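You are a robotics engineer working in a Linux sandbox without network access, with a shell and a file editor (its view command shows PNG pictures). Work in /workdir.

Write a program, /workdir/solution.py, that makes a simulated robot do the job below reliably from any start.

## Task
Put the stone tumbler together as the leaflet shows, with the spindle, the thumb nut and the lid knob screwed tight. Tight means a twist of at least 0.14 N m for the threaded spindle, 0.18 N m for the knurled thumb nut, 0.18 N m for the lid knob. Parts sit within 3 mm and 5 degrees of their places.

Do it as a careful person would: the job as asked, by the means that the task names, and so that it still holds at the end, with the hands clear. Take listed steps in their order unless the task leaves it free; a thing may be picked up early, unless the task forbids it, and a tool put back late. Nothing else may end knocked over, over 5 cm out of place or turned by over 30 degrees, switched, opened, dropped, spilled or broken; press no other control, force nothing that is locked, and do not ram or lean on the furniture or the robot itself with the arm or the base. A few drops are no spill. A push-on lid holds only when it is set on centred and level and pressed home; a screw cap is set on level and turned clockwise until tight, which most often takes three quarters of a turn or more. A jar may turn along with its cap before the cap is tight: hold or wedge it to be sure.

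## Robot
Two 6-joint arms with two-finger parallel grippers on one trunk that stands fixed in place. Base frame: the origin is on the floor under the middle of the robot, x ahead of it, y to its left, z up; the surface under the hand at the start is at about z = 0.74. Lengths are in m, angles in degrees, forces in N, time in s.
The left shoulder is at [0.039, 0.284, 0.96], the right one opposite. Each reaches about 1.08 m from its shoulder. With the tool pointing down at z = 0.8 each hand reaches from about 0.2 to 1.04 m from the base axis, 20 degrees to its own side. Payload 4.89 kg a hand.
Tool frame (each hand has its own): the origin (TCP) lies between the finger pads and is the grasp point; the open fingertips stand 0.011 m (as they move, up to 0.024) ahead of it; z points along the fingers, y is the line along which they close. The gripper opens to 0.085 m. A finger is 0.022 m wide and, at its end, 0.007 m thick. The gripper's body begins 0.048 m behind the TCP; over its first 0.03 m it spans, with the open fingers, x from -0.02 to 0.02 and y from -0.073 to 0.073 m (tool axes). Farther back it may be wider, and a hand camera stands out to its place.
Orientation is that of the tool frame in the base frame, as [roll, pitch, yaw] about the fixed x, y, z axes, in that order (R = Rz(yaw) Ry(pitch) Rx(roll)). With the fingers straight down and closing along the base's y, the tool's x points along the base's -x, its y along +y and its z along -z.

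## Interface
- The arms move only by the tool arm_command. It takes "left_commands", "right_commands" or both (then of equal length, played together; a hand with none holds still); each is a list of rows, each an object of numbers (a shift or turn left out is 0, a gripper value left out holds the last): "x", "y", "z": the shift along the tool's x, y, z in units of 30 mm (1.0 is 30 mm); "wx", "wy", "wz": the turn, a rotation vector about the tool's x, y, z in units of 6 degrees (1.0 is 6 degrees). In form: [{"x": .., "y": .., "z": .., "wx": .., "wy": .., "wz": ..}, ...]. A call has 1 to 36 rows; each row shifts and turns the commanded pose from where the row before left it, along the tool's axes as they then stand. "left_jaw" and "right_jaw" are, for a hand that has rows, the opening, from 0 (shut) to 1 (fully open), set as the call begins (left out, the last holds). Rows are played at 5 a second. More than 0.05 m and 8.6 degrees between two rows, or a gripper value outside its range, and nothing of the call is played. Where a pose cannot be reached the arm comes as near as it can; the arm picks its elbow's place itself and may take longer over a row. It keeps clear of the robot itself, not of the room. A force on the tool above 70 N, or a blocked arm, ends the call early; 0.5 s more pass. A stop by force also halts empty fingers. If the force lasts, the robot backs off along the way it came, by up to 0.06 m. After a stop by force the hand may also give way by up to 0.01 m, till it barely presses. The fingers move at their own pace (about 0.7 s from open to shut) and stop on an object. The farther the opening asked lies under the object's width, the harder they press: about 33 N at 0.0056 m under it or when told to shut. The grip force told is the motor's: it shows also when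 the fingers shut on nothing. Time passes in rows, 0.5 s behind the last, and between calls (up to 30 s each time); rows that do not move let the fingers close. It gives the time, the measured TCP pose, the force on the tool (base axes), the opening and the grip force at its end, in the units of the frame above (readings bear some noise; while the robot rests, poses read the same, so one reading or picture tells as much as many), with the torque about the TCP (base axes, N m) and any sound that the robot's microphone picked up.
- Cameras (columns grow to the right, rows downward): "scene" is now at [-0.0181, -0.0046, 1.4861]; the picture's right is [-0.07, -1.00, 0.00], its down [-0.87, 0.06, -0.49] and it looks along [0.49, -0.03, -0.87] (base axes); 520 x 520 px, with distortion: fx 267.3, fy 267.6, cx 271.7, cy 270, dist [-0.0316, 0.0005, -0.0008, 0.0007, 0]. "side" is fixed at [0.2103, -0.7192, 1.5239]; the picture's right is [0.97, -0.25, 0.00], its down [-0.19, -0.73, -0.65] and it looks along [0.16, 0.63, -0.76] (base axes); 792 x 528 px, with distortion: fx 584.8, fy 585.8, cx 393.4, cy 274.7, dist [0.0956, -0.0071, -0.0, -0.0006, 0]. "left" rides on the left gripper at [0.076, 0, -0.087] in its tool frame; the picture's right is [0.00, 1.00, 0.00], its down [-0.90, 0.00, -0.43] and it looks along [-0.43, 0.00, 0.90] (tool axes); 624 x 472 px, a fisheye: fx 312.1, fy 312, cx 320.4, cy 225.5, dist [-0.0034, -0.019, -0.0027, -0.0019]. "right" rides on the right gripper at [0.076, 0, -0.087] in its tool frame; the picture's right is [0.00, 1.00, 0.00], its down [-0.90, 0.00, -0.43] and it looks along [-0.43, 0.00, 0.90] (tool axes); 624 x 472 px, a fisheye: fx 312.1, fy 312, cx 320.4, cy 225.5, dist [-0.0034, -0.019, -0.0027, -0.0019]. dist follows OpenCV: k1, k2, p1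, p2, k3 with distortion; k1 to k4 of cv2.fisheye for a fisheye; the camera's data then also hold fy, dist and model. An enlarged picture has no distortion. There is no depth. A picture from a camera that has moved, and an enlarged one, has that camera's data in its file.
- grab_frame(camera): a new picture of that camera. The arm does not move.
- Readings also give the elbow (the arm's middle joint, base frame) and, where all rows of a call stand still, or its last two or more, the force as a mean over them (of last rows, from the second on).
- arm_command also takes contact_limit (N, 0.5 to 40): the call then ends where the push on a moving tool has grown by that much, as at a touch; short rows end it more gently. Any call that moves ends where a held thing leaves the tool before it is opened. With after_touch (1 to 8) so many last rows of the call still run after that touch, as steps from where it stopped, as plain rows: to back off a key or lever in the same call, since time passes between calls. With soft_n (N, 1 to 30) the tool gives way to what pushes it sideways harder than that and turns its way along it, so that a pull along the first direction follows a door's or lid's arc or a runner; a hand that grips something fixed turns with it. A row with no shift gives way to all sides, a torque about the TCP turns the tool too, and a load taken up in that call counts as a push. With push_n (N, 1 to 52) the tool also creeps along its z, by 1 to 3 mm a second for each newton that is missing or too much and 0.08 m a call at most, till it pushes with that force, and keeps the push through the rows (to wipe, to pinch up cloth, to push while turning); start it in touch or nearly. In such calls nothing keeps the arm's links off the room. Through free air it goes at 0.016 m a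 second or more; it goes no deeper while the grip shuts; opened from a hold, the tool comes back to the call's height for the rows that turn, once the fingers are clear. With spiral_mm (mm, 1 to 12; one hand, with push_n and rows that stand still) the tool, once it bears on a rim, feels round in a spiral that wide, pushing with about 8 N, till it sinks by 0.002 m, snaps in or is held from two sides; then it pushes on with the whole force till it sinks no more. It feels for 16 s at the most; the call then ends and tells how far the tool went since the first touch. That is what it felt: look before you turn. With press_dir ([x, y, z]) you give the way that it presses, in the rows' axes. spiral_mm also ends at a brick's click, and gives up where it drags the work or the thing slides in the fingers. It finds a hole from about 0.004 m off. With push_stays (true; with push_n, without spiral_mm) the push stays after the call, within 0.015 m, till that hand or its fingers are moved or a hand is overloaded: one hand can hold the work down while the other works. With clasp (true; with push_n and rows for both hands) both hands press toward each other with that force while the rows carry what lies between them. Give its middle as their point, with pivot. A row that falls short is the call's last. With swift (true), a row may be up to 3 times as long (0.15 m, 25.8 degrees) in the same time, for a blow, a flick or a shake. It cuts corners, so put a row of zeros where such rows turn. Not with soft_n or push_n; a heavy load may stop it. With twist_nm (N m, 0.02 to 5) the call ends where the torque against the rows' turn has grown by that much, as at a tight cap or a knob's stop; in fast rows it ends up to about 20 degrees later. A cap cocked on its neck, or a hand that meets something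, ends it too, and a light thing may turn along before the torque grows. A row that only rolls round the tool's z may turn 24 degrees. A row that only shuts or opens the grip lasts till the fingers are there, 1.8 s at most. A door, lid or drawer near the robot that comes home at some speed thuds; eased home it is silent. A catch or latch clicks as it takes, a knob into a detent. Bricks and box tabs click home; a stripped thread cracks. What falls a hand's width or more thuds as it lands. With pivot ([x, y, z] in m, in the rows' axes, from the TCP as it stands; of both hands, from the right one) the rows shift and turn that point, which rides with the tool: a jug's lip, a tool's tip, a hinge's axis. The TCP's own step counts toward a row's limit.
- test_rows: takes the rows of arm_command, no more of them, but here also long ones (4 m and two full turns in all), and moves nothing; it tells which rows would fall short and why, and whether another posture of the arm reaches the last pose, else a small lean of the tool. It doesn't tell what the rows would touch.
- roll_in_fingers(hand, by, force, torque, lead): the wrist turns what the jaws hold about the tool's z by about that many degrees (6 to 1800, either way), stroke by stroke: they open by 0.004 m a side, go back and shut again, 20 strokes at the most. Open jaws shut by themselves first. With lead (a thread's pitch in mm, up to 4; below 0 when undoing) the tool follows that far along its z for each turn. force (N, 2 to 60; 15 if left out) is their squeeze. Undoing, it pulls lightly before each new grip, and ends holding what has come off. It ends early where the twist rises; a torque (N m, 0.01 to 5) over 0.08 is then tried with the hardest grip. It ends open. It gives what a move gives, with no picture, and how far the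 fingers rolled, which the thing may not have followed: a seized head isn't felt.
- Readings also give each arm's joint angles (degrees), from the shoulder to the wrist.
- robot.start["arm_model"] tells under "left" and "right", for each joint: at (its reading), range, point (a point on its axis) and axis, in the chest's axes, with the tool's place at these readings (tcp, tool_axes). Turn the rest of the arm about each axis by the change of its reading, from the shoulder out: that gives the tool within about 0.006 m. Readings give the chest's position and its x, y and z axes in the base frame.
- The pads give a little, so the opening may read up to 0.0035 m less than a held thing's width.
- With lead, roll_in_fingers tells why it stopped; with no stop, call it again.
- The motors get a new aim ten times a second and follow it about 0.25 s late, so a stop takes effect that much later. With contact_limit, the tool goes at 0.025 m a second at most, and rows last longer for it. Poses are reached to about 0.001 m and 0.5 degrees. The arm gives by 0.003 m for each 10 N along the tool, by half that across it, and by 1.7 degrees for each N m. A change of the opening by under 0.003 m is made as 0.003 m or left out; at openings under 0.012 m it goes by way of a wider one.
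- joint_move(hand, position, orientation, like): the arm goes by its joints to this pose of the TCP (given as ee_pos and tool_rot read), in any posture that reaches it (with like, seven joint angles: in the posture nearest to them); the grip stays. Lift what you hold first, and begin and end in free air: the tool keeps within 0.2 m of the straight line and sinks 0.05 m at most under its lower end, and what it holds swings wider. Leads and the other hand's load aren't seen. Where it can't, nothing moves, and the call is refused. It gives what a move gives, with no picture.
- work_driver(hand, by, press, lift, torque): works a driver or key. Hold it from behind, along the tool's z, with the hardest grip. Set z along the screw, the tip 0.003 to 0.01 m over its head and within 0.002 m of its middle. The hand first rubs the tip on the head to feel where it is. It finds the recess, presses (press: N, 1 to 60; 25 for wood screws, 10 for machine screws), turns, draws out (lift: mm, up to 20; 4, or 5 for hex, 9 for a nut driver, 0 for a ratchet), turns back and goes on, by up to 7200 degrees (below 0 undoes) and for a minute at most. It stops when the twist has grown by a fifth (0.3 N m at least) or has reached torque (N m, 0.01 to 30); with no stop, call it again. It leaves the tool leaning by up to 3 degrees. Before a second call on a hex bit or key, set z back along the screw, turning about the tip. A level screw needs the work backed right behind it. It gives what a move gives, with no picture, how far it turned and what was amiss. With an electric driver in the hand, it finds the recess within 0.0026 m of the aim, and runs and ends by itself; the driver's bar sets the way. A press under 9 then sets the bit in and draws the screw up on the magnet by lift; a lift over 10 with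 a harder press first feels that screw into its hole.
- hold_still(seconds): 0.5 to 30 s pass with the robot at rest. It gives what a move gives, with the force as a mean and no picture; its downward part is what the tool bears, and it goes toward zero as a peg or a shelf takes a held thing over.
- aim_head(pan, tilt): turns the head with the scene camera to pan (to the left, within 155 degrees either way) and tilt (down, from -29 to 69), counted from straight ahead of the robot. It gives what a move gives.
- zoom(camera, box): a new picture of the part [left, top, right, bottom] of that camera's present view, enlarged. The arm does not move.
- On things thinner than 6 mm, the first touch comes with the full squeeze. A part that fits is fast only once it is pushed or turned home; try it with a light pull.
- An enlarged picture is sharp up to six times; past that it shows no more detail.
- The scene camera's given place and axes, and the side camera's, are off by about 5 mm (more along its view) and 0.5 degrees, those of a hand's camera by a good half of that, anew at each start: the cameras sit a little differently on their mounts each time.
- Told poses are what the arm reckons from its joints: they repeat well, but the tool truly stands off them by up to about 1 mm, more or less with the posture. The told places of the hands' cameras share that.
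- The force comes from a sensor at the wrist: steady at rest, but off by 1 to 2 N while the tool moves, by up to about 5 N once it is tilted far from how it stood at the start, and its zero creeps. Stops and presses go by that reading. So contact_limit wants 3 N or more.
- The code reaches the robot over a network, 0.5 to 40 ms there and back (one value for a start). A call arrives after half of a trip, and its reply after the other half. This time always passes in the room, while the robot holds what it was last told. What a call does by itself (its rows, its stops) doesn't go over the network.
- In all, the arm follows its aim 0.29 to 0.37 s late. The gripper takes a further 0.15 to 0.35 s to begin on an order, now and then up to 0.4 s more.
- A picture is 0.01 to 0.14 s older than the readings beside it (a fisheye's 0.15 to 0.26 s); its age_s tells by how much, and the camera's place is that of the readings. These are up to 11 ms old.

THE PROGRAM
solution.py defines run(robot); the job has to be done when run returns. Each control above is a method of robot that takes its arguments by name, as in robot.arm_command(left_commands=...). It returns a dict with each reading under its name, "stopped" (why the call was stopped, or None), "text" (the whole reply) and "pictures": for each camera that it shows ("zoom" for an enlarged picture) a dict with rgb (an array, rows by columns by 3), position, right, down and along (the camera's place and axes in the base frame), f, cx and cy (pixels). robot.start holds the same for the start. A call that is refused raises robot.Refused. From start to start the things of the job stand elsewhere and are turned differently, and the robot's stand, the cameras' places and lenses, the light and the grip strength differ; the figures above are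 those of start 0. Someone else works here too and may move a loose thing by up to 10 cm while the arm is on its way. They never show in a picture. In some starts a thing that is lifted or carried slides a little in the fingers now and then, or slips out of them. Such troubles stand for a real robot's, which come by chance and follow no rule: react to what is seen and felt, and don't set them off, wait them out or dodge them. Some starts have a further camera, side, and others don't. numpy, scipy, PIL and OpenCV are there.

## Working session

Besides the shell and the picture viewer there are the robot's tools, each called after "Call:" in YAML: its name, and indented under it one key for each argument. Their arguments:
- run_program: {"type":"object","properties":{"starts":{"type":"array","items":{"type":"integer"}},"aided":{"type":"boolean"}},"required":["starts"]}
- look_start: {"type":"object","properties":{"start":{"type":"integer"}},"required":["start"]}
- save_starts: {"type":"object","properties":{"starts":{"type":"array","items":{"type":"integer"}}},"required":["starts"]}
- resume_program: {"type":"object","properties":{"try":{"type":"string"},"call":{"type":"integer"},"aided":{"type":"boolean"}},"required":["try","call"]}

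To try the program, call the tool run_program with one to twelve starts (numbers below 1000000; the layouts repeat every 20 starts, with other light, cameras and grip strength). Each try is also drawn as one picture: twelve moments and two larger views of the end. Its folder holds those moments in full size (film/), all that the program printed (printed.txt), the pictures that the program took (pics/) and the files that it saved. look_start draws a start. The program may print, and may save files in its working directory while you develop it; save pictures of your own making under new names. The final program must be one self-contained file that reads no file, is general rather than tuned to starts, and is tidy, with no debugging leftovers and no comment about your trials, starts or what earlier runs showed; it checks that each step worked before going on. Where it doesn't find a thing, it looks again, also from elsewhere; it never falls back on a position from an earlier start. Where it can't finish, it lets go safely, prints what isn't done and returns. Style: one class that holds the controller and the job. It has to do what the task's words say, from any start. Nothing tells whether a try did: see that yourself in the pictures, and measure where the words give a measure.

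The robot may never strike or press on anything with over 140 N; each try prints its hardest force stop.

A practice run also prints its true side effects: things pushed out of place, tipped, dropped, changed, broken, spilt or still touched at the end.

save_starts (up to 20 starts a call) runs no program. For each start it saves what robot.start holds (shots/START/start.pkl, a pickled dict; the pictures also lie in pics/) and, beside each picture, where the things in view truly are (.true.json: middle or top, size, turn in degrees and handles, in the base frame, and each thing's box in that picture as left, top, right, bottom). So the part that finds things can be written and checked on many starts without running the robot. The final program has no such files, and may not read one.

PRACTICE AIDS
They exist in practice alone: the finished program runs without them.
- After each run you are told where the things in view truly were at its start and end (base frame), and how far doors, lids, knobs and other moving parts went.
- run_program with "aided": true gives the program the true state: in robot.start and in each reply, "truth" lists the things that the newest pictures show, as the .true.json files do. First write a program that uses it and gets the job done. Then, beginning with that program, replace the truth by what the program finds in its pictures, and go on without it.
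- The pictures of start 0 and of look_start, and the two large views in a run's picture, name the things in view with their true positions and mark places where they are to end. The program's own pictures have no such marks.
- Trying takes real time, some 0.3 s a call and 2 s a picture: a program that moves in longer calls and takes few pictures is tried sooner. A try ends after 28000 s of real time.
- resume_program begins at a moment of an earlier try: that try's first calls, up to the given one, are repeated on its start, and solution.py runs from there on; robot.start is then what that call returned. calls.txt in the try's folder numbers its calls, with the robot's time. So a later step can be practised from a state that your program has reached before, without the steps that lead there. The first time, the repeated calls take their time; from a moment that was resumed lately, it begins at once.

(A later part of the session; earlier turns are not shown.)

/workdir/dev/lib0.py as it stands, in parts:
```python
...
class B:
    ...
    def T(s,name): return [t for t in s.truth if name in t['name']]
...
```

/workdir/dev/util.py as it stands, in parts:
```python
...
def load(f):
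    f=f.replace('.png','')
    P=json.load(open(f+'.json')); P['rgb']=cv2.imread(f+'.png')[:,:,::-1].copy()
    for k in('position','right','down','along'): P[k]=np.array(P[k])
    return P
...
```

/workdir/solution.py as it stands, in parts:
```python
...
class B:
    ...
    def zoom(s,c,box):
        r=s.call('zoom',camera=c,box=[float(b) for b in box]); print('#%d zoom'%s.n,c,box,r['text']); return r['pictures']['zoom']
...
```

```bash
cd /workdir; grep -v "^#.*pic" runs/014_start0/printed.txt | cut -c1-230 | sed -n '1,30p;60,140p'
```

```text
#4 go right [ 0.38 -0.4   0.99] err [-1.1 -0.2  0.7] ang 0.17 F [-0.9, 0.0, -0.3] M [0.0, -0.15, -0.01] w 0.0448 0.1 None J [-21.3, -26.1, 0.0, 132.3, 106.3, 89.9, -21.5]
#5 go right [ 0.33 -0.42  0.93] err [-0.4  0.3  1.2] ang 0.32 F [-0.4, 0.1, -0.3] M [0.04, -0.01, 0.0] w 0.0448 0.0 None J [-28.5, -16.0, 0.0, 132.7, 95.0, 91.3, -3.3]
#6 go right [ 0.284  -0.4201  0.8209] err [-0.6724 -0.0889  0.8704] ang 0.39 F [-0.7, 0.2, -0.3] M [0.01, -0.03, 0.0] w 0.0448 0.1 None J [-32.9, -9.8, 0.0, 148.7, 116.9, 93.0, -7.0]
#7 go right [ 0.2636 -0.4106  0.7653] err [ 4.1981 -2.3878 11.0015] ang 0.37 F [0.1, -0.2, 1.2] M [0.03, -0.07, -0.01] w 0.0448 0.6 stopped in row 2 (right hand): the force on the tool changed by as much as was asked; the commande
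#8 jaw right 0 0.0 26.7 [ 0.2676 -0.413   0.7763] F [-0.6, 0.0, -0.3] None
#9 go right [ 0.2976 -0.4264  0.858 ] err [-0.9528  0.4438  0.2831] ang 0.21 F [-0.6, -0.4, -0.5] M [0.08, -0.01, -0.05] w 0.0 26.8 None J [-32.5, -13.5, 0.0, 143.8, 108.5, 92.8, -7.2]
#10 go right [ 0.36 -0.4   0.97] err [-1.7  1.8  0.1] ang 0.32 F [-1.0, -0.1, -0.7] M [0.07, -0.08, -0.03] w 0.0 26.5 None J [-23.0, -14.0, 0.0, 125.0, 89.2, 89.4, 1.7]
#11 go right [ 0.4016 -0.0445  0.9818] err [-2.2  0.6 -0.8] ang 0.25 F [-0.6, 0.0, -0.1] M [0.05, -0.04, 0.0] w 0.0 26.4 None J [24.4, 8.8, 0.0, 103.5, 97.4, 73.6, 47.1]
    thick washer [0.258, -0.408, 0.744] -31.0 0 [0.74, 0.749] | deck [0.392, -0.039, 0.844] -79.0 0 base [0.392, -0.04, 0.775] -79.0 bowl 95.0
#13 zoom right [244, 210, 407, 334] 3.58 times; it has an f, cx and cy of its own
#14 go right [ 0.4016 -0.0445  0.9118] err [-2.   1.  46.4] ang 0.25 F [-0.2, -0.4, 1.0] M [0.09, -0.09, -0.02] w 0.0 26.6 stopped in row 8 (right hand): the force on the tool changed by as much as was asked; the commanded pose no
#15 jaw right 0.04 0.04 0.0 [ 0.3986 -0.0423  0.9581] F [-1.2, 0.1, -0.1] None
#16 go right [ 0.392  -0.0395  0.99  ] err [-1.1  0.5  0. ] ang 0.28 F [-0.6, 0.1, -0.4] M [0.04, -0.04, -0.02] w 0.04 0.0 None J [25.3, 7.8, 0.0, 103.4, 96.7, 73.5, 48.0]
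#17 go right [ 0.392  -0.0395  0.99  ] err [-1.1  0.2  0.1] ang 0.10 F [-1.0, -0.2, -0.4] M [0.02, -0.14, -0.04] w 0.04 0.1 None J [33.6, 3.4, 0.0, 109.4, 112.9, 90.0, 33.4]
    thick washer [0.258, -0.408, 0.744] -31.0 0 [0.74, 0.749] | deck [0.392, -0.039, 0.844] -79.0 0 base [0.392, -0.04, 0.775] -79.0 bowl 95.0
#19 go right [ 0.387 -0.37   0.99 ] err [-1.   1.4 -0.5] ang 0.46 F [-0.5, -0.5, -0.2] M [0.04, -0.09, -0.02] w 0.04 0.1 None J [-15.4, -24.2, 0.0, 131.5, 107.4, 89.5, -15.5]
#20 go right [ 0.387 -0.37   0.775] err [-0.8  0.9  0.6] ang 0.25 F [-0.2, -0.3, 0.4] M [0.04, -0.04, -0.01] w 0.04 0.1 None J [-15.3, 7.5, 0.0, 150.7, 158.2, 89.8, -15.4]
#21 jaw right 0 0.028 33.2 [ 0.3871 -0.3693  0.7755] F [-0.8, -0.2, 0.3] None
#22 go right [ 0.387 -0.37   0.97 ] err [-0.7  0.7  0.2] ang 0.25 F [-0.5, -0.5, -0.9] M [0.05, -0.08, -0.04] w 0.028 32.8 None J [-15.3, -22.9, 0.0, 133.7, 110.8, 89.8, -15.4]
#23 go right [ 0.392  -0.0395  0.97  ] err [-1.5  1.1 -0.1] ang 0.33 F [-0.4, -0.4, -0.5] M [0.06, -0.09, -0.03] w 0.028 32.7 None J [33.9, 4.6, 0.0, 111.5, 116.2, 90.3, 33.8]
#24 go right [ 0.392  -0.0395  0.9   ] err [ 0.1  0.7 25.7] ang 0.32 F [-1.2, -1.1, 0.7] M [0.1, -0.13, 0.0] w 0.028 32.8 stopped in row 14 (right hand): the force on the tool changed by as much as was asked; the commanded pose no
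    knurled thumb nut [0.392, -0.038, 0.905] 92.0 0 [0.899, 0.911] | deck [0.392, -0.038, 0.844] -79.0 0 base [0.392, -0.04, 0.775] -79.0 bowl 95.0
#26 go right [ 0.392  -0.0395  0.9257] err [-0.7  0.   0. ] ang 0.10 F [0.4, 0.5, 0.0] M [0.08, -0.11, 0.01] w 0.028 32.6 None J [33.7, 7.7, 0.0, 115.4, 123.4, 90.2, 33.6]
#28 jaw right 0 0.026 33.0 [ 0.3918 -0.04    0.9262] F [-0.3, -2.3, 2.4] None
stroke 432.6 [ 0.3914 -0.0395  0.9251] [-179.9, 0.1, 63.6] 150.0 [-0.1, -0.5, 3.1] [0.1, -0.04, -0.03] [0.02, -0.06, 0.03] 0.026 None None
    knurled thumb nut [0.392, -0.039, 0.905] -49.0 0 [0.899, 0.911] | deck [0.392, -0.039, 0.844] -78.0 0 base [0.392, -0.04, 0.775] -79.0 bowl 95.0
#31 jaw right 0.04 0.04 0.0 [ 0.3917 -0.0394  0.924 ] F [-0.2, -0.7, 0.1] None
#32 go right [ 0.392  -0.0395  0.9251] err [ 0.2 -0.3 -1.1] ang 0.45 F [-0.3, -0.6, -0.1] M [0.09, -0.05, 0.0] w 0.04 0.1 None J [33.7, 7.9, 0.0, 115.5, 123.9, 90.4, 149.9]
#34 jaw right 0 0.0272 32.7 [ 0.3919 -0.04    0.9239] F [-0.6, -0.7, 0.0] None
stroke 443.6 [ 0.3924 -0.0394  0.9224] [179.7, -0.1, 63.6] 150.0 [0.6, 0.3, 2.6] [-0.01, -0.09, 0.0] [0.04, -0.01, 0.03] 0.026 None None
stroke 512.6 [ 0.3918 -0.0393  0.9082] [179.1, -0.1, 63.7] 150.2 [0.7, -0.8, 2.8] [-0.02, -0.06, 0.0] [-0.03, 0.23, 0.03] 0.0255 None None
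    knurled thumb nut [0.392, -0.039, 0.898] -139.0 0 [0.892, 0.905] | deck [0.392, -0.039, 0.844] -79.0 0 base [0.392, -0.04, 0.775] -79.0 bowl 94.0
#73 jaw right 0.04 0.0395 0.1 [ 0.3917 -0.0396  0.9068] F [-0.2, -0.3, -0.3] None
#74 go right [ 0.392  -0.0395  0.9082] err [-0.4 -0.2 -1.4] ang 0.45 F [-0.4, -0.2, -0.2] M [0.02, -0.06, 0.01] w 0.0395 0.0 None J [33.5, 9.0, 0.0, 117.4, 127.6, 89.9, 149.8]
#76 jaw right 0 0.0272 32.8 [ 0.3917 -0.0398  0.9069] F [0.2, 0.2, 0.5] None
stroke 520.4 [ 0.392  -0.0398  0.9069] [-179.2, -0.4, -43.5] -103.0 [0.3, 0.6, -0.1] [-0.01, -0.01, 0.0] [0.07, 0.06, 0.03] 0.0255 stopped in row 3 (right hand): the torque grew by the amount asked; the commanded pose is now the m
    knurled thumb nut [0.392, -0.039, 0.898] -155.0 0 [0.892, 0.904] | deck [0.392, -0.039, 0.844] -78.0 0 base [0.392, -0.04, 0.775] -79.0 bowl 65.0
#79 jaw right 0.04 0.0395 0.1 [ 0.3919 -0.0399  0.9069] F [-0.2, -0.2, -0.3] None
#81 go right [ 0.392  -0.0395  0.9069] err [ 0.1 -0.3  0.1] ang 0.41 F [-0.2, -0.1, -0.3] M [-0.01, -0.05, 0.02] w 0.0395 0.0 None J [33.3, 9.5, 0.0, 116.4, 125.7, 89.7, 33.1]
[-0.01, -0.05, 0.02]
#82 jaw right 0 0.0255 32.6 [ 0.3921 -0.0398  0.9071] F [-0.1, 0.1, -0.1] None
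tight 527.2 [ 0.3921 -0.0398  0.907 ] 39.1 [-1.4, -1.4, 7.4] [0.0, 0.02, 0.03] 0.0255 None None
tight 528.5 [ 0.3922 -0.0398  0.907 ] 45.0 [-1.7, -1.7, 7.3] [0.04, 0.0, 0.03] 0.0255 None None
    knurled thumb nut [0.392, -0.039, 0.898] -169.0 0 [0.892, 0.904] | deck [0.392, -0.039, 0.844] -78.0 0 base [0.392, -0.04, 0.775] -79.0 bowl 65.0
tight 529.8 [ 0.3922 -0.0398  0.907 ] 51.2 [-1.8, -1.3, 7.6] [0.01, -0.02, 0.02] 0.0255 None None
tight 531.0 [ 0.3922 -0.0398  0.9069] 56.9 [-1.7, -1.2, 7.1] [-0.04, 0.0, 0.03] 0.0255 None None
    knurled thumb nut [0.392, -0.039, 0.898] 179.0 0 [0.892, 0.904] | deck [0.392, -0.039, 0.844] -78.0 0 base [0.392, -0.04, 0.775] -79.0 bowl 65.0
tight 532.3 [ 0.3922 -0.0398  0.9069] 63.1 [-1.9, -1.3, 7.0] [0.0, -0.05, 0.03] 0.0255 None None
tight 533.6 [ 0.3922 -0.0398  0.9069] 69.2 [-1.4, -0.8, 5.0] [0.01, -0.04, 0.02] 0.0255 None None
    knurled thumb nut [0.392, -0.039, 0.898] 167.0 0 [0.892, 0.904] | deck [0.392, -0.039, 0.844] -78.0 0 base [0.392, -0.04, 0.775] -79.0 bowl 65.0
tight 534.9 [ 0.3922 -0.0398  0.9069] 75.2 [-1.7, -1.4, 7.1] [-0.02, -0.01, 0.02] 0.0255 None None
tight 536.1 [ 0.3922 -0.0398  0.9068] 81.1 [-2.0, -1.3, 7.5] [-0.01, -0.05, 0.02] 0.0255 None None
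    knurled thumb nut [0.392, -0.039, 0.898] 155.0 0 [0.892, 0.904] | deck [0.392, -0.039, 0.844] -78.0 0 base [0.392, -0.04, 0.775] -79.0 bowl 65.0
#95 jaw right 0.04 0.0395 0.1 [ 0.3921 -0.0399  0.9069] F [-0.6, 0.0, 0.1] None
[0.0, -0.12, -0.02]
    knurled thumb nut [0.392, -0.039, 0.898] 155.0 0 [0.892, 0.904] | deck [0.392, -0.039, 0.844] -78.0 0 base [0.392, -0.04, 0.775] -79.0 bowl 65.0
#97 go right [ 0.392  -0.0395  0.99  ] err [-0.2  0.1 -2.4] ang 0.41 F [0.0, -0.4, -0.3] M [0.05, -0.02, -0.01] w 0.0395 0.1 None J [33.7, 3.7, 0.0, 109.5, 113.1, 90.4, 33.7]
#98 zoom right [254, 174, 393, 278] 4.37 times; it has an f, cx and cy of its own
#99 go right [ 0.509 -0.323  0.99 ] err [-0.9 -0.5 -1.5] ang 0.14 F [-0.9, -0.2, -0.8] M [0.02, -0.14, 0.03] w 0.0448 0.1 None J [-4.8, -3.0, 0.0, 116.2, 113.3, 90.1, -4.8]
#100 go right [ 0.509  -0.323   0.7775] err [-1.3  0.  -1.8] ang 0.30 F [-0.5, -0.3, 0.1] M [0.04, -0.09, 0.01] w 0.0448 0.2 None J [-4.6, 20.1, 0.0, 130.5, 150.6, 90.3, -4.6]
#101 jaw right 0 0.03 32.3 [ 0.5076 -0.3231  0.7757] F [-0.7, -0.3, -0.1] None
#102 go right [ 0.509 -0.323  0.98 ] err [-1.1 -0.3 -0.2] ang 0.30 F [-0.6, -0.4, -1.2] M [0.05, -0.09, -0.02] w 0.03 32.1 None J [-4.6, -2.4, 0.0, 117.0, 114.6, 90.3, -4.6]
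#103 go right [ 0.392  -0.0395  0.98  ] err [-0.2  0.5 -1.6] ang 0.20 F [-0.6, -0.1, -0.8] M [0.02, -0.1, -0.01] w 0.03 33.1 None J [33.6, 4.3, 0.0, 110.4, 114.5, 90.2, 33.6]
#104 zoom right [237, 198, 408, 327] 3.42 times; it has an f, cx and cy of its own
#105 go right [ 0.392  -0.0395  0.92  ] err [ 0.3  0.1 12.9] ang 0.14 F [-0.4, 0.2, 0.2] M [0.01, -0.06, 0.01] w 0.03 33.2 stopped in row 14 (right hand): the force on the tool changed by as much as was asked; the commanded pose n
#106 jaw right 0.045 0.0448 0.1 [ 0.3923 -0.0394  0.9329] F [-0.2, -0.2, -0.1] None
#107 go right [ 0.392  -0.0395  0.99  ] err [ 0.   0.  -0.4] ang 0.14 F [-0.2, 0.1, -0.3] M [-0.01, -0.05, -0.01] w 0.0448 0.0 None J [33.6, 3.5, 0.0, 109.4, 112.9, 90.1, 33.5]
#108 zoom right [251, 177, 395, 286] 4.20 times; it has an f, cx and cy of its own
    tumbler lid [0.392, -0.039, 0.914] 95.0 0 [0.906, 0.922] | deck [0.392, -0.04, 0.844] -79.0 0 base [0.392, -0.04, 0.775] -79.0 bowl 65.0
#110 go right [ 0.51  -0.202  0.99 ] err [ 0.1 -0.7  0.5] ang 0.14 F [-0.3, -0.2, -0.1] M [0.03, -0.06, -0.01] w 0.0448 0.1 None J [10.2, 2.7, 0.0, 110.1, 112.9, 89.9, 10.2]
#111 go right [ 0.51  -0.202  0.777] err [-1.3  0.2 -0.1] ang 0.22 F [-0.5, -0.1, -0.1] M [0.01, -0.09, 0.01] w 0.0448 0.1 None J [10.3, 23.6, 0.0, 123.8, 147.2, 90.1, 10.3]
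#112 jaw right 0 0.0308 32.6 [ 0.5087 -0.202   0.7769] F [-0.1, -0.6, 0.0] None
#113 go right [ 0.51  -0.202  0.98 ] err [-0.7 -0.7 -0.4] ang 0.22 F [-0.4, 0.1, -0.9] M [-0.02, -0.07, -0.02] w 0.0308 32.5 None J [10.3, 3.3, 0.0, 111.1, 114.3, 90.1, 10.3]
#114 go right [ 0.392  -0.0395  0.98  ] err [-0.5  0.3 -0.2] ang 0.28 F [-0.4, -0.3, -0.5] M [0.04, -0.07, 0.0] w 0.0308 32.8 None J [33.6, 4.2, 0.0, 110.2, 114.1, 90.1, 33.6]
#115 zoom right [239, 198, 408, 326] 3.47 times; it has an f, cx and cy of its own
#116 go right [ 0.392  -0.0395  0.92  ] err [-0.4 -0.1 41.1] ang 0.28 F [-0.9, -0.6, -0.7] M [0.01, -0.05, -0.01] w 0.0308 32.6 stopped in row 7 (right hand): the force on the tool changed by as much as was asked; the commanded po
    lid knob [0.393, -0.039, 0.944] 70.0 0 [0.933, 0.954] | deck [0.392, -0.04, 0.844] -79.0 0 base [0.392, -0.04, 0.775] -79.0 bowl 65.0
#118 go right [ 0.392  -0.0395  0.9611] err [ 0.  -0.2  0.2] ang 0.10 F [-2.3, -0.1, 0.0] M [-0.01, -0.01, -0.02] w 0.0308 32.5 None J [33.5, 5.4, 0.0, 111.9, 116.9, 90.0, 33.4]
#120 jaw right 0 0.0308 33.0 [ 0.3926 -0.0397  0.9607] F [0.9, -0.1, -0.1] None
stroke 583.4 [ 0.3928 -0.0392  0.9525] [-179.6, 0.1, 63.2] 150.1 [-0.7, -0.7, 2.4] [-0.04, -0.15, 0.01] [0.04, -0.08, 0.03] 0.0308 None None
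    lid knob [0.392, -0.039, 0.935] -48.0 0 [0.924, 0.945] | deck [0.392, -0.04, 0.844] -79.0 0 base [0.392, -0.04, 0.775] -79.0 bowl 65.0
#123 jaw right 0.044 0.0445 0.0 [ 0.3925 -0.0393  0.951 ] F [-0.5, -0.4, -0.2] None
#124 go right [ 0.392  -0.0395  0.9525] err [-0.3 -0.4 -1.2] ang 0.10 F [-0.3, 0.0, 0.1] M [0.01, -0.07, 0.0] w 0.0445 0.1 None J [33.5, 5.8, 0.0, 113.2, 119.1, 90.0, 150.3]
#126 jaw right 0 0.0311 32.5 [ 0.3919 -0.0398  0.9514] F [0.0, 0.2, 0.3] None
stroke 595.6 [ 0.3913 -0.04    0.9503] [179.9, 0.2, 63.5] 150.1 [0.6, 0.2, 2.9] [-0.02, -0.03, 0.0] [0.02, 0.2, 0.02] 0.0308 None None
    lid knob [0.391, -0.04, 0.934] 34.0 0 [0.924, 0.945] | deck [0.392, -0.04, 0.844] -80.0 0 base [0.392, -0.04, 0.775] -79.0 bowl 64.0
#129 jaw right 0.044 0.044 0.0 [ 0.3911 -0.04    0.9493] F [0.1, 0.0, 0.0] None
#130 go right [ 0.392  -0.0395  0.9503] err [ 0.2  0.7 -0.9] ang 0.45 F [0.0, -0.2, -0.1] M [0.01, -0.03, 0.01] w 0.044 0.1 None J [33.9, 5.9, 0.0, 113.5, 120.1, 90.8, 150.4]
#132 jaw right 0 0.0316 32.3 [ 0.3927 -0.0392  0.9497] F [-0.4, -1.6, 0.1] None
stroke 606.3 [ 0.3926 -0.0387  0.9483] [179.6, -0.1, 63.8] 149.9 [-0.7, -0.5, 5.3] [0.02, -0.11, 0.03] [0.08, 0.24, 0.04] 0.0316 None None
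    lid knob [0.392, -0.039, 0.933] 115.0 0 [0.923, 0.944] | deck [0.393, -0.039, 0.844] -79.0 0 base [0.392, -0.04, 0.775] -79.0 bowl 65.0
#135 jaw right 0.044 0.0437 0.0 [ 0.3927 -0.0387  0.9483] F [-0.2, -0.3, 0.0] None
#136 go right [ 0.392  -0.0395  0.9483] err [-0.6 -0.2 -2.2] ang 0.45 F [-0.1, -0.5, 0.3] M [0.06, -0.03, 0.02] w 0.0437 0.0 None J [33.8, 6.0, 0.0, 114.0, 120.6, 90.5, 150.2]
#138 jaw right 0 0.0319 32.6 [ 0.3916 -0.0397  0.9466] F [-0.2, 0.7, 0.5] None
stroke 618.3 [ 0.392  -0.0403  0.9456] [179.6, -0.1, 63.8] 149.8 [0.0, -0.2, 2.8] [0.0, -0.08, 0.0] [0.1, 0.24, 0.02] 0.0316 None None
    lid knob [0.392, -0.04, 0.933] -166.0 0 [0.922, 0.943] | deck [0.392, -0.04, 0.844] -79.0 0 base [0.392, -0.04, 0.775] -79.0 bowl 65.0
#141 jaw right 0.044 0.0437 0.0 [ 0.3918 -0.0399  0.9445] F [-0.3, -0.4, 0.1] None
#142 go right [ 0.392  -0.0395  0.9456] err [-0.3  0.4 -1.3] ang 0.46 F [-0.5, -0.5, -0.3] M [0.07, -0.1, 0.01] w 0.0437 0.0 None J [34.0, 6.1, 0.0, 114.2, 121.4, 90.9, 150.2]
#144 jaw right 0 0.0308 32.8 [ 0.3915 -0.0392  0.9442] F [-0.4, -0.5, -0.3] None
stroke 627.1 [ 0.3915 -0.039   0.9441] [-179.7, -1.0, -59.9] -86.0 [-1.3, -0.9, 0.5] [0.03, -0.08, 0.01] [0.12, -0.01, -0.09] 0.0308 stopped in row 4 (right hand): the torque grew by the amount asked; the commanded pose is now the
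    lid knob [0.392, -0.039, 0.933] 149.0 0 [0.922, 0.943] | deck [0.392, -0.039, 0.844] -78.0 0 base [0.392, -0.04, 0.775] -79.0 bowl 66.0
#147 jaw right 0.044 0.0437 0.0 [ 0.3914 -0.039   0.9442] F [-0.4, -0.5, 0.0] None
#149 go right [ 0.392  -0.0395  0.9442] err [0.9 0.3 0.4] ang 0.37 F [-0.4, -0.6, 0.0] M [0.08, -0.07, 0.0] w 0.0437 0.0 None J [33.6, 6.5, 0.0, 113.5, 120.2, 90.3, 33.4]
[0.08, -0.07, 0.0]
#150 jaw right 0 0.0308 32.7 [ 0.3929 -0.0394  0.9447] F [-0.1, -1.3, 0.3] None
tight 634.5 [ 0.3931 -0.0394  0.9447] 39.3 [-0.6, -1.8, 6.8] [-0.02, -0.02, 0.12] 0.0308 None None
tight 635.7 [ 0.3927 -0.0393  0.9447] 45.3 [-2.1, -1.7, 6.9] [0.01, -0.06, 0.12] 0.0308 None None
    lid knob [0.392, -0.039, 0.932] 139.0 0 [0.922, 0.943] | deck [0.392, -0.039, 0.844] -79.0 0 base [0.392, -0.04, 0.775] -79.0 bowl 65.0
tight 637.0 [ 0.3927 -0.0393  0.9446] 51.2 [-1.0, -2.1, 7.3] [-0.01, 0.05, 0.15] 0.0308 None None
tight 638.3 [ 0.3927 -0.0394  0.9446] 57.1 [-1.6, -2.1, 7.6] [0.0, -0.03, 0.15] 0.0308 None None
    lid knob [0.392, -0.039, 0.932] 128.0 0 [0.922, 0.943] | deck [0.392, -0.039, 0.844] -79.0 0 base [0.392, -0.04, 0.775] -79.0 bowl 65.0
```

```bash
cd /workdir; df -h . | tail -1; cat runs/003_start0/pics/009_zoom.json; echo; cat shots/3/pics/000_left.json; echo; python3 - <<'E'
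import pickle,numpy as np
from scipy.spatial.transform import Rotation as Rot
np.set_printoptions(precision=4,suppress=True,linewidth=200)
for n in range(0,20,3):
    d=pickle.load(open(f'shots/{n}/start.pkl','rb'))
    for h in ('left','right'):
        P=d['pictures'][h]; R=Rot.from_euler('xyz',d[h+'_tool_rot'],degrees=True).as_matrix()
        print(n,h,R.T@(np.array(P['position'])-d[h+'_ee_pos']),R.T@np.array(P['along']),P['f'],P['cx'],P['cy'],P['rgb'].shape,P['rgb'].dtype,P.get('dist'))
print(d.keys(), P.keys())
E
sed -n '150,330p' /tmp/a.txt | grep -v "^==" | awk '{printf "%s\n",$0}' | sed 's/\[0\.[0-9]*, 0\.[0-9]*, 0\.0[0-9]*\] //' | grep -E "spindle|leaflet|base|board" | cut -c1-80
```

```text
/dev/vda        252G  1.6G   80G   2% /
{"position": [0.2026, 0.2234, 0.9265], "right": [-0.0001, 1.0, 0.0014], "down": [0.903, -0.0005, 0.4296], "along": [0.4296, 0.0012, -0.903], "f": 900.5, "cx": 314.8, "cy": 337.4, "age_s": 0.201}
{"position": [0.4449, 0.2059, 1.177], "right": [0.0015, 1.0, -0.0013], "down": [0.9043, -0.0008, 0.4269], "along": [0.4269, -0.0019, -0.9043], "f": 312.1, "cx": 320.4, "cy": 225.5, "fy": 312.0, "dist": [-0.0034, -0.019, -0.0027, -0.0019], "model": "fisheye", "age_s": 0.199}
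0 left [ 0.0749  0.0008 -0.0876] [-0.43    0.0012  0.9029] 312.1 320.4 225.5 (472, 624, 3) uint8 [-0.0034 -0.019  -0.0027 -0.0019]
0 right [ 0.0771 -0.0011 -0.0856] [-0.4295  0.0007  0.903 ] 312.1 320.4 225.5 (472, 624, 3) uint8 [-0.0034 -0.019  -0.0027 -0.0019]
3 left [ 0.0766  0.0008 -0.0877] [-0.4285 -0.0019  0.9036] 312.1 320.4 225.5 (472, 624, 3) uint8 [-0.0034 -0.019  -0.0027 -0.0019]
3 right [ 0.0769 -0.0014 -0.0853] [-0.4292 -0.0011  0.9032] 312.1 320.4 225.5 (472, 624, 3) uint8 [-0.0034 -0.019  -0.0027 -0.0019]
6 left [ 0.0754  0.0007 -0.0881] [-0.4304 -0.0017  0.9027] 312.1 320.4 225.5 (472, 624, 3) uint8 [-0.0034 -0.019  -0.0027 -0.0019]
6 right [ 0.0769 -0.0014 -0.0848] [-0.43   -0.0012  0.9028] 312.1 320.4 225.5 (472, 624, 3) uint8 [-0.0034 -0.019  -0.0027 -0.0019]
9 left [ 0.0751  0.0009 -0.0875] [-0.4306 -0.0013  0.9026] 312.1 320.4 225.5 (472, 624, 3) uint8 [-0.0034 -0.019  -0.0027 -0.0019]
9 right [ 0.0774 -0.0014 -0.0854] [-0.4304 -0.0011  0.9027] 312.1 320.4 225.5 (472, 624, 3) uint8 [-0.0034 -0.019  -0.0027 -0.0019]
12 left [ 0.0754  0.0009 -0.0877] [-0.4314  0.0003  0.9022] 312.1 320.4 225.5 (472, 624, 3) uint8 [-0.0034 -0.019  -0.0027 -0.0019]
12 right [ 0.0773 -0.0018 -0.0854] [-0.4312  0.0005  0.9024] 312.1 320.4 225.5 (472, 624, 3) uint8 [-0.0034 -0.019  -0.0027 -0.0019]
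15 left [ 0.0753  0.0009 -0.0877] [-0.43    0.0002  0.9028] 312.1 320.4 225.5 (472, 624, 3) uint8 [-0.0034 -0.019  -0.0027 -0.0019]
15 right [ 0.0772 -0.0016 -0.0856] [-0.4298  0.0001  0.9029] 312.1 320.4 225.5 (472, 624, 3) uint8 [-0.0034 -0.019  -0.0027 -0.0019]
18 left [ 0.0751  0.0008 -0.0878] [-0.4296 -0.0005  0.903 ] 312.1 320.4 225.5 (472, 624, 3) uint8 [-0.0034 -0.019  -0.0027 -0.0019]
18 right [ 0.0772 -0.0016 -0.0853] [-0.4311  0.0004  0.9023] 312.1 320.4 225.5 (472, 624, 3) uint8 [-0.0034 -0.019  -0.0027 -0.0019]
dict_keys(['stopped', 'text', 'time_s', 'left_ee_pos', 'left_tool_rot', 'left_force', 'left_moment', 'left_grip_width', 'left_finger_force', 'left_joint angles', 'left_elbow', 'right_ee_pos', 'right_tool_rot', 'right_force', 'right_moment', 'right_grip_width', 'right_finger_force', 'right_joint angles', 'right_elbow', 'chest position', 'chest axes', 'head pan, tilt', 'pictures', 'arm_model']) dict_keys(['position', 'right', 'down', 'along', 'f', 'cx', 'cy', 'fy', 'dist', 'model', 'age_s', 'rgb'])
    deck board [0.469, 0.254, 0.746] -86.0 0 [0.74, 0.752]
    threaded spindle [0.416, 0.216, 0.758] -29.0 99 [0.736, 0.78]
    tumbler base [0.548, 0.021, 0.775] 4.0 0 [0.74, 0.811]
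    tumbler leaflet [0.775, 0.064, 0.873] [0.42, 0.193, 0.265] -92.0 0 [0.74, 1.
    bowl board [0.467, -0.22, 0.746] -90.0 0 [0.74, 0.752]
    deck board [0.479, 0.25, 0.746] -95.0 0 [0.74, 0.752]
    threaded spindle [0.41, 0.181, 0.758] -101.0 99 [0.733, 0.783]
    tumbler base [0.476, 0.026, 0.775] -87.0 0 [0.74, 0.811]
    tumbler leaflet [0.776, -0.025, 0.873] [0.42, 0.193, 0.265] -90.0 0 [0.74, 1
    bowl board [0.423, -0.27, 0.746] -90.0 0 [0.74, 0.752]
    deck board [0.434, 0.215, 0.746] -88.0 0 [0.74, 0.752]
    threaded spindle [0.333, 0.15, 0.758] -61.0 99 [0.734, 0.782]
    tumbler base [0.385, -0.038, 0.775] 6.0 0 [0.74, 0.811]
    tumbler leaflet [0.713, -0.008, 0.873] [0.42, 0.193, 0.265] -88.0 0 [0.74, 1
    bowl board [0.477, -0.321, 0.746] -92.0 0 [0.74, 0.752]
    deck board [0.462, 0.163, 0.746] -96.0 0 [0.74, 0.752]
    threaded spindle [0.453, 0.262, 0.758] 71.0 100 [0.738, 0.778]
    tumbler base [0.48, -0.096, 0.775] -90.0 0 [0.74, 0.811]
    tumbler leaflet [0.765, -0.097, 0.873] [0.42, 0.193, 0.265] -89.0 0 [0.74, 1
    bowl board [0.422, -0.308, 0.746] -81.0 0 [0.74, 0.752]
    deck board [0.431, 0.204, 0.746] -89.0 0 [0.74, 0.752]
    threaded spindle [0.43, 0.311, 0.758] 107.0 100 [0.736, 0.78]
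    tumbler base [0.468, -0.027, 0.775] -92.0 0 [0.74, 0.811]
    tumbler leaflet [0.726, -0.064, 0.873] [0.42, 0.193, 0.265] -92.0 0 [0.74, 1
    bowl board [0.427, -0.189, 0.746] -91.0 0 [0.74, 0.752]
    deck board [0.424, 0.313, 0.746] -88.0 0 [0.74, 0.752]
    threaded spindle [0.391, 0.443, 0.754] 134.0 107 [0.728, 0.781]
    tumbler base [0.443, 0.073, 0.775] -93.0 0 [0.74, 0.811]
    tumbler leaflet [0.726, 0.045, 0.873] [0.42, 0.193, 0.265] -95.0 0 [0.74, 1.
    bowl board [0.531, -0.275, 0.746] -92.0 0 [0.74, 0.752]
    deck board [0.522, 0.204, 0.746] -94.0 0 [0.74, 0.752]
    threaded spindle [0.472, 0.243, 0.758] 122.0 99 [0.733, 0.783]
    tumbler base [0.495, -0.038, 0.775] -95.0 0 [0.74, 0.811]
    tumbler leaflet [0.818, 0.0, 0.873] [0.42, 0.193, 0.265] -94.0 0 [0.74, 1.00
    bowl board [0.413, -0.316, 0.746] -92.0 0 [0.74, 0.752]
    deck board [0.425, 0.14, 0.746] -90.0 0 [0.74, 0.752]
    threaded spindle [0.318, 0.216, 0.758] -18.0 99 [0.736, 0.78]
    tumbler base [0.502, -0.084, 0.775] -98.0 0 [0.74, 0.811]
    tumbler leaflet [0.72, -0.091, 0.873] [0.42, 0.193, 0.265] -88.0 0 [0.74, 1.
    bowl board [0.413, -0.271, 0.746] -90.0 0 [0.74, 0.752]
    deck board [0.403, 0.219, 0.746] -88.0 0 [0.74, 0.752]
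    threaded spindle [0.35, 0.241, 0.758] -142.0 99 [0.738, 0.778]
    tumbler base [0.451, -0.036, 0.775] 167.0 0 [0.74, 0.811]
    tumbler leaflet [0.693, -0.014, 0.873] [0.42, 0.193, 0.265] -91.0 0 [0.74, 1
    bowl board [0.525, -0.22, 0.746] -90.0 0 [0.74, 0.752]
    deck board [0.525, 0.24, 0.746] -90.0 0 [0.74, 0.752]
    threaded spindle [0.52, 0.164, 0.759] -63.0 97 [0.741, 0.778]
    tumbler base [0.447, 0.011, 0.775] -93.0 0 [0.74, 0.811]
    tumbler leaflet [0.824, 0.042, 0.873] [0.42, 0.193, 0.265] -87.0 0 [0.74, 1.
    bowl board [0.525, -0.185, 0.746] -84.0 0 [0.74, 0.752]
    deck board [0.527, 0.304, 0.746] -92.0 0 [0.74, 0.752]
    threaded spindle [0.466, 0.224, 0.759] -83.0 97 [0.74, 0.778]
    tumbler base [0.502, 0.065, 0.775] -92.0 0 [0.74, 0.811]
    tumbler leaflet [0.822, 0.076, 0.873] [0.42, 0.193, 0.265] -92.0 0 [0.74, 1.
```

View /workdir/shots/3/pics/000_side.png

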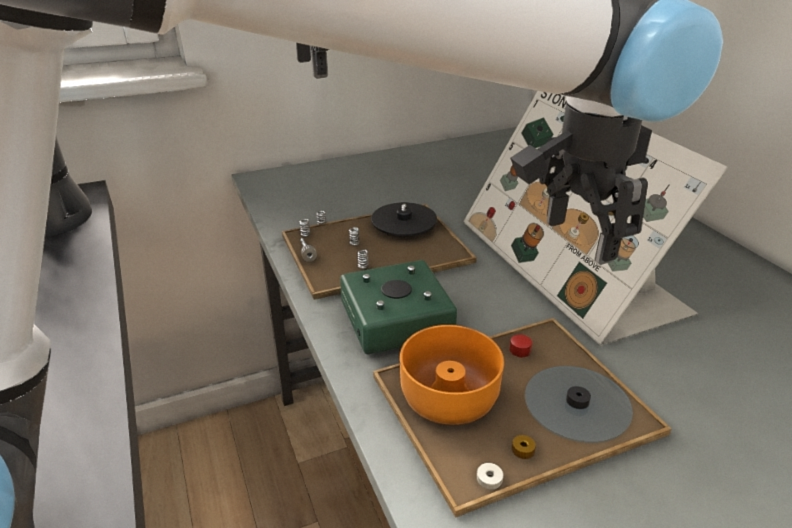

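```bash
mkdir -p /workdir/dev/src && cd /workdir && cat > dev/src/a_head.py <<'E'
"""Puts the stone tumbler together: springs, deck, spindle, bowl, washer, nut, lid, knob."""
from types import SimpleNamespace as Record

import cv2
import numpy as np
from scipy.optimize import least_squares
from scipy.spatial.transform import Rotation

HANDS = ('left', 'right')
SIDE = {'left': 1, 'right': -1}
OTHER = {'left': 'right', 'right': 'left'}
UP = np.array([0., 0., 1.])
FLAT = np.eye(3)
DOWN = np.diag([-1., 1., -1.])
TABLE = 0.74
FULL_JAW = 0.085


def unit(vector):
    return vector / np.linalg.norm(vector)


def at_height(point, z):
    return np.array([point[0], point[1], z])


def turned(x=0., y=0., z=0.):
    """The rotation matrix of a rotation vector given in degrees."""
    return Rotation.from_rotvec([x, y, z], degrees=True).as_matrix()


def facing(yaw=0., lean_x=0., lean_y=0.):
    """Tool axes: fingers down, turned about the vertical, then leant."""
    return turned(lean_x, lean_y) @ turned(z=yaw) @ DOWN


def angles_of(axes):
    """The inverse of facing."""
    hinge = np.cross(-UP, axes[:, 2])
    size = np.linalg.norm(hinge)
    lean = hinge / max(size, 1e-9) * np.degrees(np.arctan2(size, -axes[2, 2]))
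    rest = turned(*lean).T @ axes @ DOWN
    return np.array([np.degrees(np.arctan2(rest[1, 0], rest[0, 0])), lean[0], lean[1]])


def circle(count):
    angle = np.arange(count) * 2 * np.pi / count
    return np.c_[np.cos(angle), np.sin(angle), np.zeros(count)]


E
cat > dev/src/b_motion.py <<'E'
class Assembler:
    """The controller of both arms and the job that they do."""

    def __init__(self, robot):
        self.robot = robot
        self.now = dict(robot.start)
        self.aim = {hand: self.pose(hand) for hand in HANDS}
        self.lens = robot.start['pictures']
        self.mount = {}
        for hand in HANDS:
            place, axes = self.pose(hand)
            told = self.lens[hand]
            self.mount[hand] = (axes.T @ (told['position'] - place),
                                axes.T @ np.column_stack([told['right'], told['down'], told['along']]))
        self.mount_error = {camera: np.zeros(6) for camera in (*HANDS, 'scene')}

    # ---------------------------------------------------------------- moving

    def pose(self, hand):
        turn = Rotation.from_euler('xyz', self.now[hand + '_tool_rot'], degrees=True)
        return np.array(self.now[hand + '_ee_pos']), turn.as_matrix()

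    def rows(self, hand, way, step, swing):
        """Rows that lead the hand through the poses of way, easing in and out of each."""
        place, axes = self.aim[hand]
        rows = []
        for goal, goal_axes in way:
            start, first, last = place, angles_of(axes), angles_of(goal_axes)
            length = max(np.linalg.norm(goal - start) / step, np.linalg.norm(last - first) / swing)
            count = max(1, int(np.ceil(1.5 * length)))
            for share in np.arange(1, count + 1) / count:
                share = share * share * (3 - 2 * share)
                next_place = start + share * (goal - start)
                next_axes = facing(*(first + share * (last - first)))
                shift = axes.T @ (next_place - place) / 0.03
                turn = Rotation.from_matrix(axes.T @ next_axes).as_rotvec(degrees=True) / 6
                rows.append(dict(zip(('x', 'y', 'z', 'wx', 'wy', 'wz'), map(float, (*shift, *turn)))))
                place, axes = next_place, next_axes
        return rows

    def play(self, hand, rows, jaw=None, **options):
        """Plays rows on one hand; gives why they were stopped, or None."""
        if jaw is not None:
            options[hand + '_jaw'] = float(np.clip(jaw / FULL_JAW, 0, 1))
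        for first in range(0, len(rows), 36):
            self.now.update(self.robot.arm_command(**{hand + '_commands': rows[first:first + 36]}, **options))
            if self.now['stopped']:
                break
        if self.now['stopped'] or 'push_n' in options:
            self.aim[hand] = self.pose(hand)
        return self.now['stopped']

    def move(self, hand, *way, jaw=None, step=0.04, swing=7.5, **options):
        """Goes through poses and comes to rest; gives why it did not get there, or None."""
        stopped = self.play(hand, self.rows(hand, way, step, swing) + [{'x': 0.}] * 2, jaw, **options)
        if stopped:
            return stopped
        (goal, goal_axes), (place, axes) = way[-1], self.pose(hand)
        if np.linalg.norm(place - goal) > 0.004:
            self.aim[hand] = place, axes
            return 'fell short'
        self.aim[hand] = (goal + place) / 2, facing(*(angles_of(goal_axes) + angles_of(axes)) / 2)
        return None

    def in_reach(self, hand, *way):
        reply = self.robot.test_rows(**{hand + '_commands': self.rows(hand, way, 0.3, 60)})
        return not any('fall short' in key for key in reply)

    def set_jaw(self, hand, opening):
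        self.play(hand, [{'x': 0.}] * 2, opening)
        return self.now[hand + '_grip_width']

    # --------------------------------------------------------------- looking

    def camera_pose(self, camera, tool=None):
        if camera == 'scene':
            told = self.lens['scene']
            return told['position'], np.column_stack([told['right'], told['down'], told['along']])
        place, axes = tool or self.pose(camera)
        offset, turn = self.mount[camera]
        return place + axes @ offset, axes @ turn

    def look(self, camera, centre, radius, axes=FLAT):
        """An enlarged picture of a disc in space."""
        lens = self.lens[camera]
        place, turn = self.camera_pose(camera)
        rays = (centre + radius * circle(16) @ axes.T - place) @ turn
        across = np.hypot(rays[:, 0], rays[:, 1])
        spread = np.arctan2(across, rays[:, 2])
        if lens.get('model') != 'fisheye':
            spread = np.tan(np.minimum(spread, 1.3))
        pixels = rays[:, :2] * (lens['f'] * spread / across)[:, None] + [lens['cx'], lens['cy']]
        size = np.array(lens['rgb'].shape[1::-1])
        low = np.clip(pixels.min(0), 0, size - 40)
        high = np.clip(pixels.max(0), low + 40, size)
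        told = self.robot.zoom(camera=camera, box=[int(edge) for edge in (*low, *high)])['pictures']['zoom']
        view = Record(camera=camera, rgb=told['rgb'].astype(np.float32),
                      matrix=np.array([[told['f'], 0, told['cx']], [0, told['f'], told['cy']], [0, 0, 1]]),
                      told=(np.array(told['position']),
                            np.column_stack([told['right'], told['down'], told['along']])))
        return self.corrected(view, self.mount_error[camera])

    @staticmethod
    def corrected(view, error):
        """The view with its camera's pose put right by an error in mm and degrees."""
        place, axes = view.told
        view.place, view.axes = place + axes @ error[:3] / 1000, axes @ turned(*error[3:])
        return view

E
cat > dev/hook.py <<'E'

# ---- dev only
import pickle
np.set_printoptions(precision=4,suppress=True,linewidth=220)
class Spy:
    def __init__(s,r):
        s.r=r; s.start=r.start; s.Refused=r.Refused; s.n=0; s.truth={}; s.note(r.start); s.views=[]; s.tag=''; s.verbose=True
    def note(s,rep):
        got={}
        for t in rep.get('truth') or []: got.setdefault(t['name'],[]).append(t)
        s.truth.update(got); s.fresh=got
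    def __getattr__(s,name):
        f=getattr(s.r,name)
        def call(**k):
            rep=f(**k); s.n+=1; s.note(rep)
            if name in('arm_command','roll_in_fingers','joint_move') and s.verbose:
                h='left' if 'left_commands' in k or k.get('hand')=='left' else 'right'
                print('#%d t%.0f %s n%d'%(s.n,rep['time_s'],h[0],len(k.get(h+'_commands',[]))),rep[h+'_ee_pos'],np.round(angles_of(Rotation.from_euler('xyz',rep[h+'_tool_rot'],degrees=True).as_matrix()),1),'F',rep[h+'_force'],'Mz',rep[h+'_moment'][2],'w',rep[h+'_grip_width'],{a:b for a,b in k.items() if 'commands' not in a and 'jaw' not in a} or '',(rep['stopped'] or '')[:90],rep.get('heard',''))
            return rep
        return call
E
cat > dev/c1.py <<'E'
def run(robot):
    spy=Spy(robot); A=Assembler(spy); T=dict(spy.truth); log=[]
    def look(tag,cam,c,r,t=None):
        v=A.look(cam,np.array(c),r)
        log.append(dict(tag=tag,cam=cam,matrix=v.matrix,told=v.told,png=cv2.imencode('.png',v.rgb.astype(np.uint8))[1],tool=A.pose(cam) if cam!='scene' else None,truth=dict(spy.fresh),thing=t))
    base=np.array(T['tumbler base'][0]['centre'])
    look('scene','scene',[0.5,0,0.75],0.52)
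    for h,n in zip(HANDS,('deck board','bowl board')):
        look('scene_'+h,'scene',T[n][0]['centre'],0.25)
    sv={}
    for h,n in zip(HANDS,('deck board','bowl board')):
        c=np.array(T[n][0]['centre']); sv[h]=(np.array([c[0]-0.02,c[1]+SIDE[h]*0.02,1.11]),facing())
        A.move(h,sv[h],jaw=0.085); look('survey',h,c,0.24)
    for h in HANDS:
        A.move(OTHER[h],(np.array([0.48,base[1]-SIDE[h]*0.35,1.1]),facing()))
        for yaw,z,off in((0,0.98,0.05),(-90,0.88,0.02),(90,0.88,0.02)):
            R=facing(yaw); A.move(h,(at_height(base,z)-R[:,0]*off,R)); look('calib',h,at_height(base,0.805),0.085)
        A.move(h,(at_height(base,0.95),facing()))
        for n in (('coil spring','threaded spindle','tumbler deck') if h=='left' else ('tumbler bowl','thick washer','knurled thumb nut','tumbler lid','lid knob')):
            for t in T[n]:
                c=np.array(t['centre']); r=max(t['size'])/2+0.03; big=r>0.08
                z=c[2]+(0.16 if big else 0.12); p=at_height(c,z)+[0.06,0,0]; R=facing()
                for lean in (0,10,20,30):
                    R=facing(0,0,lean); p=at_height(c,z+0.087)-R@np.array([0.076,0,-0.087])-[0.015,0,0]
                    if A.in_reach(h,(p,R)): break
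                A.move(h,(p,R)); look('over',h,c,r,t)
                for lean in (0,10,20,30):
                    R=facing(0,0,lean); p=c-R[:,2]*(0.13 if big else 0.085)
                    if A.in_reach(h,(p,R)): break
                A.move(h,(p,R)); look('near',h,c,r,t)
                A.move(h,(at_height(p,0.9),R))
        A.move(h,sv[h])
    pickle.dump(dict(log=log,T=T,mount=A.mount),open('data.pkl','wb'))
E
cat dev/src/a_head.py dev/src/b_motion.py dev/hook.py dev/c1.py > solution.py
```

```text
(no output)
```

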